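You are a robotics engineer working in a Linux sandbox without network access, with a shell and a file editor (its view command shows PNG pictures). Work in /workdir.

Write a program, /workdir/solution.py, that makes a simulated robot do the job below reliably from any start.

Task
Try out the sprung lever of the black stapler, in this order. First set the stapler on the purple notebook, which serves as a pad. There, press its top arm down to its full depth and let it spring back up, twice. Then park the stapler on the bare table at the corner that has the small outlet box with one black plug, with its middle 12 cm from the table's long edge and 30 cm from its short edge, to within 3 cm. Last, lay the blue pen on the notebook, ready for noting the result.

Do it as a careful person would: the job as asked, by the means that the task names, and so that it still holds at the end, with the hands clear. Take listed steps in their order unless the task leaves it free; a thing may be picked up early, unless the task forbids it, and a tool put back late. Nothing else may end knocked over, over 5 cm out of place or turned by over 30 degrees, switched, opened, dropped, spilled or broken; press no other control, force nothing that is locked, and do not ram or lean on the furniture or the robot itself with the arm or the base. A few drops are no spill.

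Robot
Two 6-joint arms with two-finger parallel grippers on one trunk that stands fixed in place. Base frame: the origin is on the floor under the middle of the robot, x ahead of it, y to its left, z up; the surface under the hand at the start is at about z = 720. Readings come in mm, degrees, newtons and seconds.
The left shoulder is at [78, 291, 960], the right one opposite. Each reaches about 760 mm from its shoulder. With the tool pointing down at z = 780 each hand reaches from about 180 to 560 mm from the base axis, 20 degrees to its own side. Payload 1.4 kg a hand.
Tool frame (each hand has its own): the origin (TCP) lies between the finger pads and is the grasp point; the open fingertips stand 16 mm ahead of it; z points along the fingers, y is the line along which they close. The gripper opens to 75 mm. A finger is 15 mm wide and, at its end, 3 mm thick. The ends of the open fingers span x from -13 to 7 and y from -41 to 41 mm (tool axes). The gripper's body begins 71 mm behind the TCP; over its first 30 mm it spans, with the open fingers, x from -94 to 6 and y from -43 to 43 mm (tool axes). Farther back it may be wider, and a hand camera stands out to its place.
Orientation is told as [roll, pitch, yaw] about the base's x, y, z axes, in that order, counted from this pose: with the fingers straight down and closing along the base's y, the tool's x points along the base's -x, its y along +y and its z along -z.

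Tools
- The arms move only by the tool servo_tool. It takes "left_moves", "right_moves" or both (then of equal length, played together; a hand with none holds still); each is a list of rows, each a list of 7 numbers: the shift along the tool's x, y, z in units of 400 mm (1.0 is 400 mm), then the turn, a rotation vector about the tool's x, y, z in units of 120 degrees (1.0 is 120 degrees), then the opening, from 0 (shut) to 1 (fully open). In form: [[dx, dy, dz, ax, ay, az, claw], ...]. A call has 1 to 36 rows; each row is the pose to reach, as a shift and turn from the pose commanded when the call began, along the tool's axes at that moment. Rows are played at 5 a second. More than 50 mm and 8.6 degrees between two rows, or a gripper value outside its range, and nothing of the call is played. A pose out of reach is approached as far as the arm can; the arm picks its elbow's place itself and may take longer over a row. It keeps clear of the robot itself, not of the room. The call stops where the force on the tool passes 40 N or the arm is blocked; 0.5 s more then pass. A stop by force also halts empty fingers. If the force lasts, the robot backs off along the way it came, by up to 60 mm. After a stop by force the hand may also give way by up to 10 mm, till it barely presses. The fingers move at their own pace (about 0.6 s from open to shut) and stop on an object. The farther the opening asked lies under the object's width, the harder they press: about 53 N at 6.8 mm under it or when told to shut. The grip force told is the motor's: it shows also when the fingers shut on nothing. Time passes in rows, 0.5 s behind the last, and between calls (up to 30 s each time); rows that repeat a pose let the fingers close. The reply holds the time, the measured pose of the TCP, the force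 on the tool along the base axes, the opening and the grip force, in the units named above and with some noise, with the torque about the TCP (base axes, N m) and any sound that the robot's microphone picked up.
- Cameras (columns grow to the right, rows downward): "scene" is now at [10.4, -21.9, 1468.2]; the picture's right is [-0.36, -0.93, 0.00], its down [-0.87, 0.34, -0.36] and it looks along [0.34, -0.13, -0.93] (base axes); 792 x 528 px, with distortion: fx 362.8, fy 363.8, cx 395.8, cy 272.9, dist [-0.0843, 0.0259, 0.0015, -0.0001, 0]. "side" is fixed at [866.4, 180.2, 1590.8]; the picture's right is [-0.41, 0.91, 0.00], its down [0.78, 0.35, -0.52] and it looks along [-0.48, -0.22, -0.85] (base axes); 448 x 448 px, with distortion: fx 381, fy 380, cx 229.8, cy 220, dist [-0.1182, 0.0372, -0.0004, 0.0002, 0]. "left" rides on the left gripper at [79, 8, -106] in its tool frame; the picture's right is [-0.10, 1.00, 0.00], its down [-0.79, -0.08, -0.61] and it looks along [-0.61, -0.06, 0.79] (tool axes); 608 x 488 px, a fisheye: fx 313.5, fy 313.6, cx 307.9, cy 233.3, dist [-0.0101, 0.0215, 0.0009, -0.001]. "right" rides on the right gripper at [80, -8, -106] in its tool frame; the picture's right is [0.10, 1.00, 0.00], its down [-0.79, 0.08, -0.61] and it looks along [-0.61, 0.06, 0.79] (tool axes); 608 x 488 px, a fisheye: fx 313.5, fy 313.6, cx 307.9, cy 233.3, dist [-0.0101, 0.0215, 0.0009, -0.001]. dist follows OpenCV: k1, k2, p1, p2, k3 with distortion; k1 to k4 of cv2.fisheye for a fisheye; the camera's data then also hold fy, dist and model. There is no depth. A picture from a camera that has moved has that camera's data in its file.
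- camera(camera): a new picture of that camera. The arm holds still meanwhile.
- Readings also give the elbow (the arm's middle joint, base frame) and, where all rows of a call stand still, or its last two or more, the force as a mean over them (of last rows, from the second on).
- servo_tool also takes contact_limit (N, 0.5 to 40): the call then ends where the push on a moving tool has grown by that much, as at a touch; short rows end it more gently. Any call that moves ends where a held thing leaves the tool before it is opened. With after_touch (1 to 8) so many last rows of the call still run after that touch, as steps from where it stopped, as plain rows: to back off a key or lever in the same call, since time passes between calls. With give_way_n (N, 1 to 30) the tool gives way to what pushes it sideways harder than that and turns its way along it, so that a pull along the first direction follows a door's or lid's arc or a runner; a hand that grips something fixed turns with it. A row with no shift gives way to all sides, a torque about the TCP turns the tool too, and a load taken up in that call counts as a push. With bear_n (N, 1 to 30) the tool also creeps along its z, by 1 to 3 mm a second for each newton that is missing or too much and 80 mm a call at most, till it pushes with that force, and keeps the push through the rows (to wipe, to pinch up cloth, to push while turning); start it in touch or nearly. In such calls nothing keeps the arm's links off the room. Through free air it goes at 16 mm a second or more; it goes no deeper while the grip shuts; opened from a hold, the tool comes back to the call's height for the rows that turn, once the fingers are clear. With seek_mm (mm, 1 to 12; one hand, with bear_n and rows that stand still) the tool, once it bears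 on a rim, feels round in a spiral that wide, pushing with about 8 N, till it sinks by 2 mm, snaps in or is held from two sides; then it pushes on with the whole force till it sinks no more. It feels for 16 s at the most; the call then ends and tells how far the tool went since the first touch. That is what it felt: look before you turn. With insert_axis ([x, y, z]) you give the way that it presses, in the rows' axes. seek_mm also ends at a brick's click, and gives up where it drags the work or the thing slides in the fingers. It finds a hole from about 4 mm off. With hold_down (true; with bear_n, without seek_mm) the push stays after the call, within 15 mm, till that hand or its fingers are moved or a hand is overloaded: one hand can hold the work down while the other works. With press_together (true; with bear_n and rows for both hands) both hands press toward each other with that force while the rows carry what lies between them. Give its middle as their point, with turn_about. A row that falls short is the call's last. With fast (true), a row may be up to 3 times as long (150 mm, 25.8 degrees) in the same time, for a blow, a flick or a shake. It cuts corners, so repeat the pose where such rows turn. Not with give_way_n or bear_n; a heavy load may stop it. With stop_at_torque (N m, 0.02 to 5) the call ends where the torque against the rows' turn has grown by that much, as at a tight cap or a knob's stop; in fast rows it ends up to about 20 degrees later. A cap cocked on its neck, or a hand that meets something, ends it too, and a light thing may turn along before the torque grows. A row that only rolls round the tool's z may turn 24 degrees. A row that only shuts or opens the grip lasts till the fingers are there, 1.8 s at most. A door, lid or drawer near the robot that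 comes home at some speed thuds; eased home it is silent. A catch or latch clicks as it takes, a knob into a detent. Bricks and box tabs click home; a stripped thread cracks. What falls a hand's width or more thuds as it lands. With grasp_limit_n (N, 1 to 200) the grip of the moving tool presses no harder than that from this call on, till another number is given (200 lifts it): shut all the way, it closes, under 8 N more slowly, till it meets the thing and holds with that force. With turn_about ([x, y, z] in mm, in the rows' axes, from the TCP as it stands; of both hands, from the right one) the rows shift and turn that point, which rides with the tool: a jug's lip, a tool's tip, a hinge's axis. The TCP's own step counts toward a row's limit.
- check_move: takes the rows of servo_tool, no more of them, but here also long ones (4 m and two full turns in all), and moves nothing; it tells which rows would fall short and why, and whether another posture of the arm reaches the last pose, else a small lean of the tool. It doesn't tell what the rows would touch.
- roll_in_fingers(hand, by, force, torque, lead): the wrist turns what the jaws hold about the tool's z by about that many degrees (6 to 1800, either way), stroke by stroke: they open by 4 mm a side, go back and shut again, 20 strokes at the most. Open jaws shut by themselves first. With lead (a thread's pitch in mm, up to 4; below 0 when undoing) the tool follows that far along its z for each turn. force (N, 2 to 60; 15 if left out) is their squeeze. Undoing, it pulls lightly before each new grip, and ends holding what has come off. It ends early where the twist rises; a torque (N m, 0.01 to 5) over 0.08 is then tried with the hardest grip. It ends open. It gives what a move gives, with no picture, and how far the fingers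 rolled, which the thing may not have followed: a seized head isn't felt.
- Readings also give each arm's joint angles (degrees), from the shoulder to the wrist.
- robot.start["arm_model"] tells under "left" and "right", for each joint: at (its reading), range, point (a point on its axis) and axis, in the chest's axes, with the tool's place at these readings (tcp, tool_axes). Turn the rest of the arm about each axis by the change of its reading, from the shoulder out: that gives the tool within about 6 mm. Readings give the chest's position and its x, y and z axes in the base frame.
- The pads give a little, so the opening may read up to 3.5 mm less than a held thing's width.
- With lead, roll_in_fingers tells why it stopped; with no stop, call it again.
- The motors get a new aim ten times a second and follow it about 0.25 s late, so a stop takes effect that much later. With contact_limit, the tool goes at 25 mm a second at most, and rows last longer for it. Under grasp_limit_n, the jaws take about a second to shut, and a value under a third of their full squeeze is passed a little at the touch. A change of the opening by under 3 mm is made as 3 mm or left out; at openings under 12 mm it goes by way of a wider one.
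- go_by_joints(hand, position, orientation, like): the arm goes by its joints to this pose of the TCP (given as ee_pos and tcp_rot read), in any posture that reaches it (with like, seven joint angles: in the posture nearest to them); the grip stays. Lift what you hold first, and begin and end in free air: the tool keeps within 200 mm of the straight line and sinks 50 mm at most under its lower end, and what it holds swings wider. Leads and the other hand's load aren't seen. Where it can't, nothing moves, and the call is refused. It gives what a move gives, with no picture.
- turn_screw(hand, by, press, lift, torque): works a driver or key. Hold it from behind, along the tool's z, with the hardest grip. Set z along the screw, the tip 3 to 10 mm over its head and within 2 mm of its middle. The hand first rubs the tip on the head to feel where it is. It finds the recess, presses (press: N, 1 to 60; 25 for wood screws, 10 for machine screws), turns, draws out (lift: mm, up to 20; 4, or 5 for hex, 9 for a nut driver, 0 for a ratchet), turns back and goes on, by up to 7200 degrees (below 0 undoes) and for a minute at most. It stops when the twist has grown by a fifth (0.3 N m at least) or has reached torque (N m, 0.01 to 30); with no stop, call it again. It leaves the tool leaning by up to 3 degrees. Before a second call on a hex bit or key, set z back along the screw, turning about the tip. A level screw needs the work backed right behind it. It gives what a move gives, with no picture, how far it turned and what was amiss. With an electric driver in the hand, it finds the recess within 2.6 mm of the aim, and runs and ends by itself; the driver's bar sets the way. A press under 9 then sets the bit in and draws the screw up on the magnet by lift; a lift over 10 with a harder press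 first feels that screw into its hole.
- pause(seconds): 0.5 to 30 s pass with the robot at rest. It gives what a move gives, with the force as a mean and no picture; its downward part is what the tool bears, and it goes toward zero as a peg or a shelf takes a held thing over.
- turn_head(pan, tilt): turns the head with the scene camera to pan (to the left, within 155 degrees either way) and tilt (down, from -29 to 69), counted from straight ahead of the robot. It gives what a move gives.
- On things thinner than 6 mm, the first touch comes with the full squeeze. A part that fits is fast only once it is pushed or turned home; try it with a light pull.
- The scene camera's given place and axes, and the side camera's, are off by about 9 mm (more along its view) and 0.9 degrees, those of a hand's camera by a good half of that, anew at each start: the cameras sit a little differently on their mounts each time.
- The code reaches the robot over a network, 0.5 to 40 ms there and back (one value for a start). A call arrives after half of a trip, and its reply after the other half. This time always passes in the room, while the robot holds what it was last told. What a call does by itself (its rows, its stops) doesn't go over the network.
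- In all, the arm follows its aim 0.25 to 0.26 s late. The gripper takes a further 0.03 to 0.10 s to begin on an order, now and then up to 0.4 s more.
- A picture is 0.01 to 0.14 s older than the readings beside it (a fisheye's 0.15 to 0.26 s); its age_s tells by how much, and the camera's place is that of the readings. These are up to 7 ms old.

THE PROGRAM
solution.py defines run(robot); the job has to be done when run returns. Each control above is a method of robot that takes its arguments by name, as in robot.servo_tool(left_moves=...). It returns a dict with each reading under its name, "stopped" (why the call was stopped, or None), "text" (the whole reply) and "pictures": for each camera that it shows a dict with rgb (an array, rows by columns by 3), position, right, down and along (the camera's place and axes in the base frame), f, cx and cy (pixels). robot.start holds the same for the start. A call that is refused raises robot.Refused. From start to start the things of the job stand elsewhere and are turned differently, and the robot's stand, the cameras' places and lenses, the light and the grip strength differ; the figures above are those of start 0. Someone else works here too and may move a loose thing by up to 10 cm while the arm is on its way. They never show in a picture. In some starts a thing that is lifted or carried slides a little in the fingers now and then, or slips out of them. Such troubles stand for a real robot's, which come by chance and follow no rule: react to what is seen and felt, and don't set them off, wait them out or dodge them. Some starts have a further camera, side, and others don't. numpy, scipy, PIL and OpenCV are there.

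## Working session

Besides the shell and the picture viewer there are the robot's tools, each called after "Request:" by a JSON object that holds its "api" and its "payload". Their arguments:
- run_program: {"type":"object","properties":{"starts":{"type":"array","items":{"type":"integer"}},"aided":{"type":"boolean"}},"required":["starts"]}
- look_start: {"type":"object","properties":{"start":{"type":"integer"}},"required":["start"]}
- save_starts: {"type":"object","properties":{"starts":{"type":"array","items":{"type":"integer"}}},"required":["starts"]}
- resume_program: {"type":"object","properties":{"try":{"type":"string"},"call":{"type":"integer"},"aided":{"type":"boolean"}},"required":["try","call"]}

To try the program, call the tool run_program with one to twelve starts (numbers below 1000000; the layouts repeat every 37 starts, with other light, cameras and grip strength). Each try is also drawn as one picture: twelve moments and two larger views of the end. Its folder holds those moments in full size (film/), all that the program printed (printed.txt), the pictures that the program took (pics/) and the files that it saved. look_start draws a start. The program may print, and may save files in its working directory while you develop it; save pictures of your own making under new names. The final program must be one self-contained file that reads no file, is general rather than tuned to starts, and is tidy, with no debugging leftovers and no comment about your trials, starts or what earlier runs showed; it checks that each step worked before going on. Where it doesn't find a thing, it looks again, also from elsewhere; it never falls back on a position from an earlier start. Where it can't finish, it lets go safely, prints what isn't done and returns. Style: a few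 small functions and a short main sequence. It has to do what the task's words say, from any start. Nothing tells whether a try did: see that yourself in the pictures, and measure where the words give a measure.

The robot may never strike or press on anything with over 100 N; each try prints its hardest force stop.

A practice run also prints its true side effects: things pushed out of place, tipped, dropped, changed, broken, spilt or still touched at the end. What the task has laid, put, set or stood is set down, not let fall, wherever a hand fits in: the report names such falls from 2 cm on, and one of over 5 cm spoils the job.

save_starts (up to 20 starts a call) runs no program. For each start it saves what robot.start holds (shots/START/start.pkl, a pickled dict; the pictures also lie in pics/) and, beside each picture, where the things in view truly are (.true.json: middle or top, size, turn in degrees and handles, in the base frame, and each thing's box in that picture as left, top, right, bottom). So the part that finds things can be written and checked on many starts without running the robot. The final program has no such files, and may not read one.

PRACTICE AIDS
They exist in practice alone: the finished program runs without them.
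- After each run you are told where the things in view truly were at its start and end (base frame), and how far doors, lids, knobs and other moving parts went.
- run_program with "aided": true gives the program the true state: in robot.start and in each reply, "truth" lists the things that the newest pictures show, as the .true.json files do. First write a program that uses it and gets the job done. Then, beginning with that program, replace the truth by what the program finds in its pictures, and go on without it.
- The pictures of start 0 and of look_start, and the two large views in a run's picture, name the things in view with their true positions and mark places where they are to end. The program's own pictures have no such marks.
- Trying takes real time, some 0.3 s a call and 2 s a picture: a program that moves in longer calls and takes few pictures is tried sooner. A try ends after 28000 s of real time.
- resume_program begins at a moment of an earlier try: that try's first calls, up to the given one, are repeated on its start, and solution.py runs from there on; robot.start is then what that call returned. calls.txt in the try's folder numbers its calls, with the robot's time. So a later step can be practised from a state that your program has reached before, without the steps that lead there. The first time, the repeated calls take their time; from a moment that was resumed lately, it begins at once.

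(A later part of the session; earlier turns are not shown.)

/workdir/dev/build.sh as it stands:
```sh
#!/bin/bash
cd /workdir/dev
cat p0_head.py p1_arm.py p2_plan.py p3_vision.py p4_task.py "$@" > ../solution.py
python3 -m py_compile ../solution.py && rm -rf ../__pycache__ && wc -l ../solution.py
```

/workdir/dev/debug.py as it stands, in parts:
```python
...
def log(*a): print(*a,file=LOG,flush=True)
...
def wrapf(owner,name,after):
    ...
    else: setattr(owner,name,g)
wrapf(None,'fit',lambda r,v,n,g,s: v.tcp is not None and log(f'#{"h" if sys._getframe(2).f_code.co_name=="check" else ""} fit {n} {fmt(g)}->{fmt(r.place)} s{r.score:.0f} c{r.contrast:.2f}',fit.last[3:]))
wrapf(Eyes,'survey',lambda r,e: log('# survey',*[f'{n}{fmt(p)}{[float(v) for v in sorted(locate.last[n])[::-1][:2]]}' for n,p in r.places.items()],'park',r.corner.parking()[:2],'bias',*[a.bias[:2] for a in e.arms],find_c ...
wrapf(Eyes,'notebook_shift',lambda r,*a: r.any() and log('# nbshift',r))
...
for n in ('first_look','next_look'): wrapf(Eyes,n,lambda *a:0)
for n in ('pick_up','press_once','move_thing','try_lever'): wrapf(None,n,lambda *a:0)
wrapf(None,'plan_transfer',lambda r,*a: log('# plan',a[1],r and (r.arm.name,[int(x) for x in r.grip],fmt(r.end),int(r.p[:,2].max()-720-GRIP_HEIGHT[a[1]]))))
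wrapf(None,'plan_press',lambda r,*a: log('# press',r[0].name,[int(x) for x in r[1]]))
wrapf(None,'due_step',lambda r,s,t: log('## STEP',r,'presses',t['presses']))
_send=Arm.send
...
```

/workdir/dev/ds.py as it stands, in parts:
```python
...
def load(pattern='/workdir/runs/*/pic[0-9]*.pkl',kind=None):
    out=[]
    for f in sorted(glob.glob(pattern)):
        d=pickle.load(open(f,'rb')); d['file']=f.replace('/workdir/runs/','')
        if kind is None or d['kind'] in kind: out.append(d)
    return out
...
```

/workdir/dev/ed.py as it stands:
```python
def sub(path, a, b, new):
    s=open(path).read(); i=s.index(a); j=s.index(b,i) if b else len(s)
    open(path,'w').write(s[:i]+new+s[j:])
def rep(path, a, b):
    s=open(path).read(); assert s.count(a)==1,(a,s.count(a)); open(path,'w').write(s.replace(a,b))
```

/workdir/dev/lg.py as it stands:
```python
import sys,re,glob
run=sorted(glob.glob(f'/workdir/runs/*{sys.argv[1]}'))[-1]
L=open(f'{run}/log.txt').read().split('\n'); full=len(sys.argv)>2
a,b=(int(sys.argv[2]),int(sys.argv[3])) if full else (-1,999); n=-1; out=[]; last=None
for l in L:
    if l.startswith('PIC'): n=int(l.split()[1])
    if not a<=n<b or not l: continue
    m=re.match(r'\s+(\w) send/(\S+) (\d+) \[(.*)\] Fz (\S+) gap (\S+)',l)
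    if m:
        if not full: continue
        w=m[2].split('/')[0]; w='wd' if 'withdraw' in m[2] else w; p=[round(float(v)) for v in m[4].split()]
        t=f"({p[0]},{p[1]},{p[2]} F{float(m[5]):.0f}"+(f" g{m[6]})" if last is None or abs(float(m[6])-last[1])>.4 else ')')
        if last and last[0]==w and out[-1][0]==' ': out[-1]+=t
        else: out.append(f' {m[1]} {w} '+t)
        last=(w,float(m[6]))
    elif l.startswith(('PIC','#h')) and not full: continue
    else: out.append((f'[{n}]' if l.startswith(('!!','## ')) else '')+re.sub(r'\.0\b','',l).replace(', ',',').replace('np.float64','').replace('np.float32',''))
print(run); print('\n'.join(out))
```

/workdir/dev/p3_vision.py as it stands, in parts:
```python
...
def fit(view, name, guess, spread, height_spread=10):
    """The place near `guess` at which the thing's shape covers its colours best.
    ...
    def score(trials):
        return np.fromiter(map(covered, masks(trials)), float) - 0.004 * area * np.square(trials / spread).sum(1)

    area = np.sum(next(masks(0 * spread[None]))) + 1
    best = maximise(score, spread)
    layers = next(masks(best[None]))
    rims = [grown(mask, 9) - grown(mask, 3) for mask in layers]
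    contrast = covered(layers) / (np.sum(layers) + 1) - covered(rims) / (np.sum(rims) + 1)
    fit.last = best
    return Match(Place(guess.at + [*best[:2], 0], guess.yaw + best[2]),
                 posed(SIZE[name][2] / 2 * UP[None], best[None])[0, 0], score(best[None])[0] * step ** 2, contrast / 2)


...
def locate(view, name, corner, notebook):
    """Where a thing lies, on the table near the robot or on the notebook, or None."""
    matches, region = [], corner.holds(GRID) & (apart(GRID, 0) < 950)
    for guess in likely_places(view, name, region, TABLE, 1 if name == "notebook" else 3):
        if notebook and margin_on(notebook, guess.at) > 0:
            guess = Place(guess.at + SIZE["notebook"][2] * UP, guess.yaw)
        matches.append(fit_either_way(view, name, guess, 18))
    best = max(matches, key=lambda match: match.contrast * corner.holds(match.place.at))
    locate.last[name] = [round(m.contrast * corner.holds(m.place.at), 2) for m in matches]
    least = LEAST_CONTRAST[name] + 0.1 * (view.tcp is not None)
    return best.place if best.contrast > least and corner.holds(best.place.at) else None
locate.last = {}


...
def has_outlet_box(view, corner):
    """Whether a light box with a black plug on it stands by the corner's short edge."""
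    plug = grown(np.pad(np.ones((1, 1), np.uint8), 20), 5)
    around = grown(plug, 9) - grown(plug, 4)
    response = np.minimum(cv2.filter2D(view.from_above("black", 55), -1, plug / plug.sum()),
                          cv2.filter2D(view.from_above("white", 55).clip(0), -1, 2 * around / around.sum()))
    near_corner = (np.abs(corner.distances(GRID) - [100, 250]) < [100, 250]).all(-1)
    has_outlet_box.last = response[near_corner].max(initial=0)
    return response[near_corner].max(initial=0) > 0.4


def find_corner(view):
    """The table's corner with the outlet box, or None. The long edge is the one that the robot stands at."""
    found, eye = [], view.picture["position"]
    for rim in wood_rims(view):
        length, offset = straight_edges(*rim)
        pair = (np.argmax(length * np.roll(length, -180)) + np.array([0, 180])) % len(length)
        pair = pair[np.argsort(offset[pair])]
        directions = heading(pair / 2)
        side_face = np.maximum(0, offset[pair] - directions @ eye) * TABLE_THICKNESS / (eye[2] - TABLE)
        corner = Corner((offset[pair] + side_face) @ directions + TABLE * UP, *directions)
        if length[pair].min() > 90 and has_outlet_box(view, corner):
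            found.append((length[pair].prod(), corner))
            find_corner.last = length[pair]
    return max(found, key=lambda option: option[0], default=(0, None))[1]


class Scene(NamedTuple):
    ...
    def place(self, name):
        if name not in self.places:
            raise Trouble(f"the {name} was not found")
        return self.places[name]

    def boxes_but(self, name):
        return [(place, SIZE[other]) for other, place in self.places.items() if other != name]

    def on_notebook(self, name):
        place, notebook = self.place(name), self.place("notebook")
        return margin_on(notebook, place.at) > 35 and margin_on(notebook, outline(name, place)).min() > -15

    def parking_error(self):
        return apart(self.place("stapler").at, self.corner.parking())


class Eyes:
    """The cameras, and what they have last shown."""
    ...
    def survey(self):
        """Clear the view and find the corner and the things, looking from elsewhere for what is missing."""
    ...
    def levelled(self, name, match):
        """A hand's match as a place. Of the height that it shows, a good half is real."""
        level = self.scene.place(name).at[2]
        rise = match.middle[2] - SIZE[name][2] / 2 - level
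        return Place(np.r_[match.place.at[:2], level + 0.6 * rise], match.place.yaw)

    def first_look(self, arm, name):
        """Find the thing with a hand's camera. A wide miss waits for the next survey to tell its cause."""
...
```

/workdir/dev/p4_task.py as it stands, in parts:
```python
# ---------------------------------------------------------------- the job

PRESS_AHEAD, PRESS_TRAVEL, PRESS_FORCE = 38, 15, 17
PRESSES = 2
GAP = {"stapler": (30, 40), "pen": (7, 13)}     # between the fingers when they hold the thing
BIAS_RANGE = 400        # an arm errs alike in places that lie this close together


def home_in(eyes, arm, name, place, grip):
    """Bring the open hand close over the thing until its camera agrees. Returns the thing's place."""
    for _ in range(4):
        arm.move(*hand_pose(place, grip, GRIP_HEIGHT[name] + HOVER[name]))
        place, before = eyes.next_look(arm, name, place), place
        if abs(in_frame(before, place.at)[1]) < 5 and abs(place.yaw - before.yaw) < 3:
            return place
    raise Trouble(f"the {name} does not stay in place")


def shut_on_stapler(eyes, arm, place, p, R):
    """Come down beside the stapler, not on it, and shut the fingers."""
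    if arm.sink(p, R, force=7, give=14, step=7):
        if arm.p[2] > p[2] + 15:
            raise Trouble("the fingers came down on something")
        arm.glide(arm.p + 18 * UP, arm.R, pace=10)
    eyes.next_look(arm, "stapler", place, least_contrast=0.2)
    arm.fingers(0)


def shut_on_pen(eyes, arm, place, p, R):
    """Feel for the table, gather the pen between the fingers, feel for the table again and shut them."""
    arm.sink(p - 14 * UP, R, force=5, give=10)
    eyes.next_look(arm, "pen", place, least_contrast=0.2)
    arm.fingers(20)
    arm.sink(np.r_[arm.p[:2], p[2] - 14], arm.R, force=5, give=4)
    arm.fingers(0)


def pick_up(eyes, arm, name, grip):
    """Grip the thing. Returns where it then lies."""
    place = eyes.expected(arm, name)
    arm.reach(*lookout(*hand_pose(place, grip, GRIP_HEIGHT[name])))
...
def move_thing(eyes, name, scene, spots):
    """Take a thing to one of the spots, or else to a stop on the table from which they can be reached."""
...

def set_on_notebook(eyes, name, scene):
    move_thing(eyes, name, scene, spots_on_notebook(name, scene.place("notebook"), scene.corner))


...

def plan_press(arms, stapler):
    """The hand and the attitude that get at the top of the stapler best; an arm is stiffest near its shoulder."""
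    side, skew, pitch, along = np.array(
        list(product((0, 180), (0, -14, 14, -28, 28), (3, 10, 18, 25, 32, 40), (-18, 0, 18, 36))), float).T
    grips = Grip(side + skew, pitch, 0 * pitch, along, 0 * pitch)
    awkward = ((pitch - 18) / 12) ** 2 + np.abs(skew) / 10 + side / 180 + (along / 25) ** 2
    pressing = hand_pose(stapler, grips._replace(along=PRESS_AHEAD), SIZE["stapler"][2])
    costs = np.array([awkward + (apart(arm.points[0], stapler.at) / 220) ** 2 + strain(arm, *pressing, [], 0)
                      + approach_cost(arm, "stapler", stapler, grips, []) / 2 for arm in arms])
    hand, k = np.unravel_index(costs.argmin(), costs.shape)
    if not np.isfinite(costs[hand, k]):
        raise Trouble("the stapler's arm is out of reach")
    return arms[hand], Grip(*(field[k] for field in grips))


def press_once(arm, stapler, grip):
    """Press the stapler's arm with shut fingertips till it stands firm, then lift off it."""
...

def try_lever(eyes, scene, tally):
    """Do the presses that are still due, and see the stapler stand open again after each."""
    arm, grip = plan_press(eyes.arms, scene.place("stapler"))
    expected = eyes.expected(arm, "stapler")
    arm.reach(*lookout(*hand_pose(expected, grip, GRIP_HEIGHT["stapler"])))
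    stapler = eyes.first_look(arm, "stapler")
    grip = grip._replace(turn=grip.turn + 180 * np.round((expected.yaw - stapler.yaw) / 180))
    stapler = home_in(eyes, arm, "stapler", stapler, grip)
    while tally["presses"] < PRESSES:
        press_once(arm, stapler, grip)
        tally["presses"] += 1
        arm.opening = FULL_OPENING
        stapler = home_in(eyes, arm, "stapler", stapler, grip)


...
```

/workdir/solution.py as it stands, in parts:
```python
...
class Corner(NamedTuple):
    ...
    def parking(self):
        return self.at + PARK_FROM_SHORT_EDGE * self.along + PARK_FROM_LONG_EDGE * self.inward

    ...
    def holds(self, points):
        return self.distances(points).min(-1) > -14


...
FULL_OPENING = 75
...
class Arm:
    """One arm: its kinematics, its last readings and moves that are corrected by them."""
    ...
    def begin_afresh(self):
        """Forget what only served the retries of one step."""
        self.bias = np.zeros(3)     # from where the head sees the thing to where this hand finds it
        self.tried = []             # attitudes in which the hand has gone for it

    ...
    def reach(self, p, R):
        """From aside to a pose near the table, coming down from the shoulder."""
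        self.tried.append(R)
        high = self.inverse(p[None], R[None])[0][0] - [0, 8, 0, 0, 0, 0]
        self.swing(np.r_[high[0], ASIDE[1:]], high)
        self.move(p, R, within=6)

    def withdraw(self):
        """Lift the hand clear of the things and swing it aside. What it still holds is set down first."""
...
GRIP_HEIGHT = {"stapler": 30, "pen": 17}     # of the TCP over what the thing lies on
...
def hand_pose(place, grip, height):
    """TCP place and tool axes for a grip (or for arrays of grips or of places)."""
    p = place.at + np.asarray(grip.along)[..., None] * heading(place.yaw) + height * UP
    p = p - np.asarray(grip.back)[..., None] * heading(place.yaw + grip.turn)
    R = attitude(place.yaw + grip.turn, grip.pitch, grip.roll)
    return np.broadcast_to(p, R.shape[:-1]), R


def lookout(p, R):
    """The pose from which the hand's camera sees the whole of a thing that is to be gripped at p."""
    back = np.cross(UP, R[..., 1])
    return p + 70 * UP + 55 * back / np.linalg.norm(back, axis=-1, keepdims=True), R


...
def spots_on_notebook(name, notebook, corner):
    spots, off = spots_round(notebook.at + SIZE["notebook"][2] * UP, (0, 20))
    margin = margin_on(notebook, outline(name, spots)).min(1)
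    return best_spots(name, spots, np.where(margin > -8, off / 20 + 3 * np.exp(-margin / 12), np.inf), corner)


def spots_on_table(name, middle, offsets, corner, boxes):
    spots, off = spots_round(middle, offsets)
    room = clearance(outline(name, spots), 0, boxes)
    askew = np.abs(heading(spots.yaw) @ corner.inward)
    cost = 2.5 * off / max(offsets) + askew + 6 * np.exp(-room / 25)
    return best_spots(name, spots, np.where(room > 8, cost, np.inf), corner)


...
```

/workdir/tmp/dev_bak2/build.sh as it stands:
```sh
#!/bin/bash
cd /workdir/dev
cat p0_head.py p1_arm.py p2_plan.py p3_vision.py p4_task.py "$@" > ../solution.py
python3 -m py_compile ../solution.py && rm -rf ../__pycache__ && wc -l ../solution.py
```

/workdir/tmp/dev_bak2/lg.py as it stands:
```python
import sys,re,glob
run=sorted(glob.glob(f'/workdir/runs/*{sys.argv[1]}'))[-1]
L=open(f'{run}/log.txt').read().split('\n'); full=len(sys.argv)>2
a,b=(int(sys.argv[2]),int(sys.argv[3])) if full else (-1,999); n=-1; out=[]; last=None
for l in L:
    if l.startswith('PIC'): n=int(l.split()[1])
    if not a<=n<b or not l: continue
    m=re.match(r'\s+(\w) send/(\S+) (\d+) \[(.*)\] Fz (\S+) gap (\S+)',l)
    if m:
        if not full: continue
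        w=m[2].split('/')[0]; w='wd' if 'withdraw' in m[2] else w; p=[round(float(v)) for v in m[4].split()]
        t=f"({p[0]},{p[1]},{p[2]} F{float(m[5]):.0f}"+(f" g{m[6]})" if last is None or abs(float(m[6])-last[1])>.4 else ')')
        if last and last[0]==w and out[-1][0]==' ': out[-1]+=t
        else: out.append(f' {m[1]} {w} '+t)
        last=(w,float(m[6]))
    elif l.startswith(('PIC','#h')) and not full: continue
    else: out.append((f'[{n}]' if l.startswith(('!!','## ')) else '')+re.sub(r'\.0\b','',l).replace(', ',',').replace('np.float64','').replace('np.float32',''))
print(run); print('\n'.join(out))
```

```bash
cd /workdir/dev; python3 lg.py 025_start37 7 25 | cut -c1-260 | grep -v '^PIC'; python3 - <<'E'
import pickle,numpy as np
from PIL import Image
a=[pickle.load(open(f'/workdir/runs/025_start37/v{n:03d}.pkl','rb'))['cam']['rgb'] for n in (8,12,13,23)]
Image.fromarray(np.vstack([np.hstack(a[:2]),np.hstack(a[2:])])).resize((912,732)).save('/workdir/tmp/a.png')
E
```

```text
/workdir/runs/025_start37
# fit stapler (637,6,722 y-136)->(638,7,722 y-137) s18196 c0.56 [-5.6  1.7  1. ]
 r fingers (632,2,753 F2 g33.9)
#h fit stapler (637,6,722 y-136)->(635,8,722 y-137) s16705 c0.53 [-2.3  2.1  2.8]
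 r move (622,-4,763 F-4)(631,2,787 F-4)
#h fit stapler (636,6,756 y-136)->(635,8,756 y-136) s16489 c0.55 [-2.2  1.9  2.9]
 r carry (604,-14,784 F-4)
#h fit stapler (609,-10,753 y-141)->(608,-8,753 y-141) s16379 c0.55 [-2.2  1.9  3.1]
 r carry (580,-28,784 F-6)
#h fit stapler (585,-23,753 y-139)->(584,-21,753 y-139) s16451 c0.55 [-2.5  2.1  2.5]
 r carry (553,-41,784 F-4)
#h fit stapler (557,-37,753 y-136)->(556,-34,753 y-136) s15966 c0.54 [-2.7  1.3  2.5]
 r carry (532,-52,803 F-0 g35.1)
#h fit stapler (537,-47,772 y-132)->(543,-40,772 y-133) s13187 c0.64 [ -5.8   3.7 -39.3]
# slide [ 10.8   9.8 -40.2]
 r move (528,-55,829 F-5)(531,-52,834 F-4)
 r carry (491,-80,835 F-3)
#h fit stapler (495,-75,804 y-129)->(501,-67,804 y-130) s13112 c0.63 [ -5.2   2.2 -39.5]
# slide [  9.3   9.9 -41. ]
 r carry (464,-93,835 F-4)
#h fit stapler (468,-87,803 y-124)->(474,-79,803 y-125) s11909 c0.60 [ -5.1   1.3 -39.7]
# slide [  8.2  10.7 -41.3]
 r carry (440,-108,836 F-3)
#h fit stapler (443,-102,805 y-120)->(449,-93,805 y-122) s11849 c0.62 [ -4.5   1.  -39. ]
# slide [  7.9  11.1 -40.8]
 r carry (417,-122,836 F-3)
#h fit stapler (420,-116,805 y-117)->(425,-106,805 y-118) s12047 c0.62 [ -3.5   0.7 -39.7]
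# slide [  7.3  12.1 -41.7]
 r carry (391,-137,837 F-3)
#h fit stapler (393,-131,806 y-113)->(397,-122,806 y-115) s12205 c0.61 [ -3.4   0.8 -37.5]
# slide [  5.9  10.6 -39.7]
 r carry (364,-150,833 F-3)
#h fit stapler (366,-143,802 y-111)->(369,-135,802 y-111) s12442 c0.61 [ -2.9   0.5 -35.9]
# slide [  4.3  10.  -38.3]
 r carry (341,-162,832 F-3)
#h fit stapler (343,-156,801 y-108)->(345,-147,801 y-109) s12525 c0.61 [ -3.2   0.3 -37.4]
# slide [  4.5  10.7 -39.6]
 r carry (315,-176,834 F-3)
#h fit stapler (317,-170,803 y-108)->(319,-161,803 y-109) s12328 c0.60 [ -3.2   0.2 -37.5]
# slide [  4.6  10.7 -39.8]
 r move (313,-176,834 F-3)
# fit notebook (320,-159,720 y34)->(316,-160,720 y32) s27166 c0.39 [-0.7 -0.9  1.4]
 r move (312,-178,818 F0)(314,-177,822 F-4)
#h fit stapler (317,-171,791 y-108)->(320,-160,791 y-109) s11288 c0.59 [ -3.3   0.  -38.5]
# slide [  5.1  11.9 -40.7]
 r sink (313,-177,818 F0)(312,-177,817 F0)(313,-177,815 F-1)(313,-177,813 F2)(313,-177,813 F2)(313,-176,812 F3)(314,-175,811 F2)(314,-174,809 F2)(314,-174,808 F2)(315,-173,806 F2)(315,-172,806 F3)(315,-172,804 F3)(315,-170,803 F2)(315,-170,801 F3)(315,-170,800
 r fingers (316,-171,796 F2 g58.9)
 r wd (319,-172,854 F-2)(286,-529,997 F1 g74.8)
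# survey notebook(321,-164,720 y34)[0.8] stapler(323,-164,733 y75)[0.84,0.31] pen(716,158,720 y176)[0.45,0.24] park [584.9  34.6] bias [0. 0.] [0. 0.] [201. 366.] o1 perr 328
[24]## STEP press the stapler twice presses 0
# press right [0,18,0,0,0]
 r swing (326,-210,874 F0)
 r move (307,-219,829 F0)
```

View /workdir/tmp/a.png

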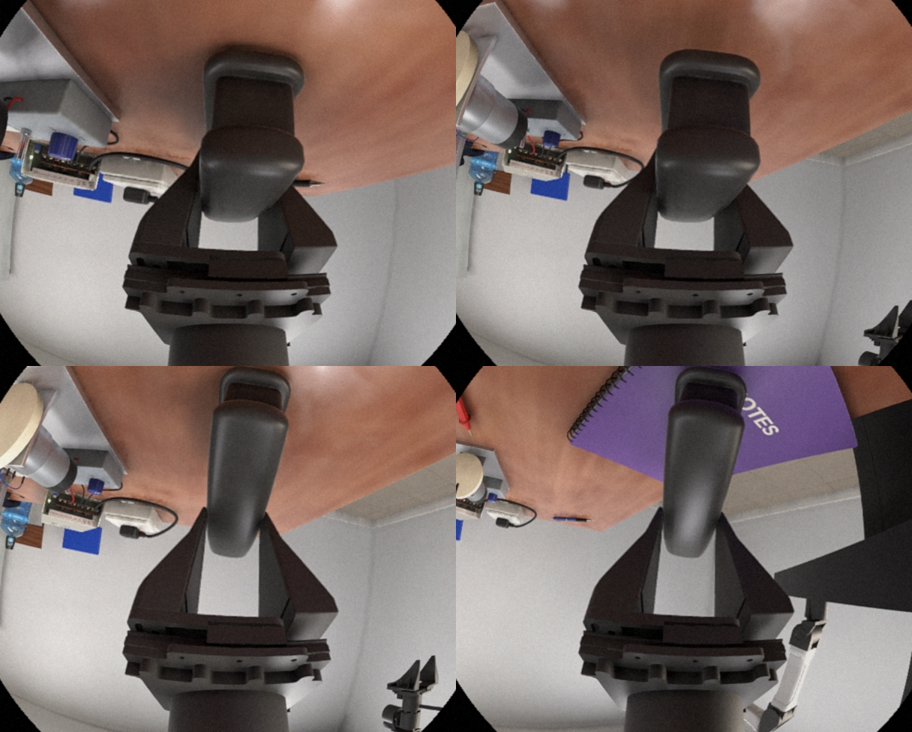

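```bash
cd /workdir/dev; python3 - <<'E'
from ed import *
p='p3_vision.py'
rep(p,"    fit.last = best\n","")
rep(p,"    locate.last[name] = [round(m.contrast * corner.holds(m.place.at), 2) for m in matches]\n","")
rep(p,"locate.last = {}\n","")
rep(p,"    has_outlet_box.last = response[near_corner].max(initial=0)\n","")
rep(p,"            find_corner.last = length[pair]\n","")
rep(p,'''"""A hand's match as a place. Of the height that it shows, a good half is real."""''',
      '''"""A hand's match as a place. The height, which one picture shows least surely, counts only in part."""''')
p='p4_task.py'
rep(p,"# ---------------------------------------------------------------- the job\n\nPRESS_AHEAD, PRESS_TRAVEL, PRESS_FORCE = 38, 15, 17\nPRESSES = 2\n",
      "# ---------------------------------------------------------------- handling\n\n")
rep(p,"BIAS_RANGE = 400        # an arm errs alike in places that lie this close together\n",
"""BIAS_RANGE = 400                                # an arm errs alike in places that lie this close together
PRESS_AHEAD, PRESS_TRAVEL = 38, 15              # the spot to press, from the stapler's middle, and its way down
PRESS_FORCE = 17
""")
sub(p,"def set_on_notebook(","def plan_press(","")
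sub(p,"def try_lever(",None,'''# ---------------------------------------------------------------- the job

PRESSES = 2
MOST_ROUNDS = 20


def set_stapler_on_notebook(eyes, scene, tally):
    move_thing(eyes, "stapler", scene, spots_on_notebook("stapler", scene.place("notebook"), scene.corner))


def press_stapler_twice(eyes, scene, tally):
    """Do the presses that are still due, finding the stapler anew after each."""
    arm, grip = plan_press(eyes.arms, scene.place("stapler"))
    expected = eyes.expected(arm, "stapler")
    arm.reach(*lookout(*hand_pose(expected, grip, GRIP_HEIGHT["stapler"])))
    stapler = eyes.first_look(arm, "stapler")
    grip = grip._replace(turn=grip.turn + 180 * np.round((expected.yaw - stapler.yaw) / 180))
    stapler = home_in(eyes, arm, "stapler", stapler, grip)
    while tally["presses"] < PRESSES:
        press_once(arm, stapler, grip)
        tally["presses"] += 1
        arm.opening = FULL_OPENING
        stapler = home_in(eyes, arm, "stapler", stapler, grip)


def park_stapler(eyes, scene, tally):
    """Take the stapler to its parking spot; a pen that lies there is moved out of the way first."""
    corner = scene.corner
    spots = spots_on_table("stapler", corner.parking(), (0, 7), corner, scene.boxes_but("stapler"))
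    if len(spots[1]):
        move_thing(eyes, "stapler", scene, spots)
    else:
        aside = corner.parking() - 170 * corner.along
        move_thing(eyes, "pen", scene, spots_on_table("pen", aside, (0, 20), corner, scene.boxes_but("pen")))


def lay_pen_on_notebook(eyes, scene, tally):
    move_thing(eyes, "pen", scene, spots_on_notebook("pen", scene.place("notebook"), scene.corner))


STEPS = (set_stapler_on_notebook, press_stapler_twice, park_stapler, lay_pen_on_notebook)


def due_step(scene, tally):
    """The first step that the scene does not show as done, or None."""
    if tally["presses"] < PRESSES:
        return press_stapler_twice if scene.on_notebook("stapler") else set_stapler_on_notebook
    worth_refining = tally[park_stapler] < 3 and not tally[lay_pen_on_notebook]
    if scene.parking_error() > (15 if worth_refining else 22):
        return park_stapler
    return None if scene.on_notebook("pen") else lay_pen_on_notebook


def in_words(*steps):
    return "; ".join(step.__name__.replace("_", " ") for step in steps)


def run(robot):
    arms = [Arm(robot, "left"), Arm(robot, "right")]
    eyes, tally, step = Eyes(robot, arms), Counter(), STEPS[0]
    for _ in range(MOST_ROUNDS):
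        try:
            scene = eyes.survey()
            step = due_step(scene, tally)
            if step is None:
                print("Done.")
                return
            step(eyes, scene, tally)
            tally[step] += 1
            for arm in arms:
                arm.begin_afresh()
        except (Trouble, robot.Refused) as trouble:
            print(f"Trouble with the step '{in_words(step)}': {trouble}")
    for arm in arms * 2:
        with suppress(Trouble, robot.Refused):
            arm.withdraw()
    print("Not done:", in_words(*STEPS[STEPS.index(step):]))
''')
p='debug.py'
rep(p,"wrapf(None,'fit',","""LAST={'c':{}}
wrapf(None,'maximise',lambda r,*a: LAST.update(fit=r))
wrapf(None,'fit_either_way',lambda r,v,n,*a: LAST['c'].setdefault(n,[]).append(round(float(r.contrast),2)))
_locate=locate
def locate(v,n,*a):
    LAST['c'][n]=[]; return _locate(v,n,*a)
wrapf(None,'fit',""")
rep(p,"fit.last[3:]","LAST['fit'][3:]")
rep(p,"sorted(locate.last[n])","sorted(LAST[\"c\"][n])")
rep(p,",find_corner.last,f'o{has_outlet_box.last:.1f}'","")
rep(p,"'move_thing','try_lever')","'move_thing')")
rep(p,"log('## STEP',r,","log('## STEP',r and r.__name__,")
E
./build.sh; python3 -m pyflakes ../solution.py 2>&1 | head; awk 'length>120' ../solution.py; grep -n "\.last" ../solution.py; grep -c '^def \|^    def ' ../solution.py; python3 -m pycodestyle --max-line-length=120 ../solution.py 2>&1 | head -5; sed -n 1,8p ../solution.py
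```

```text
1100 ../solution.py
python3.13: No module named pyflakes
        skews, rolls, alongs = (0, -12, 12, -24, 24, -36, 36, -46, 46, -54, 54), (0, -7, 7), (-52, -36, -18, 0, 18, 36, 52)
110
python3.13: No module named pycodestyle
"""Try out the stapler on the notebook, park it at the table's corner, lay the pen on the notebook.

The head's camera surveys the table before every step and so also checks the step before it; a
hand's camera guides the last stretch. Lengths are in mm, angles in degrees, forces in N, and
places are in the robot's base frame.
"""
from collections import Counter
from contextlib import suppress
```

```bash
cd /workdir/dev; python3 - <<'E'
from ed import *
p='p2_plan.py'
rep(p,'''        skews, rolls, alongs = (0, -12, 12, -24, 24, -36, 36, -46, 46, -54, 54), (0, -7, 7), (-52, -36, -18, 0, 18, 36, 52)
''','''        skews, rolls = (0, -12, 12, -24, 24, -36, 36, -46, 46, -54, 54), (0, -7, 7)
        alongs = (-52, -36, -18, 0, 18, 36, 52)
''')
E
./build.sh debug.py
```

```text
1159 ../solution.py
```

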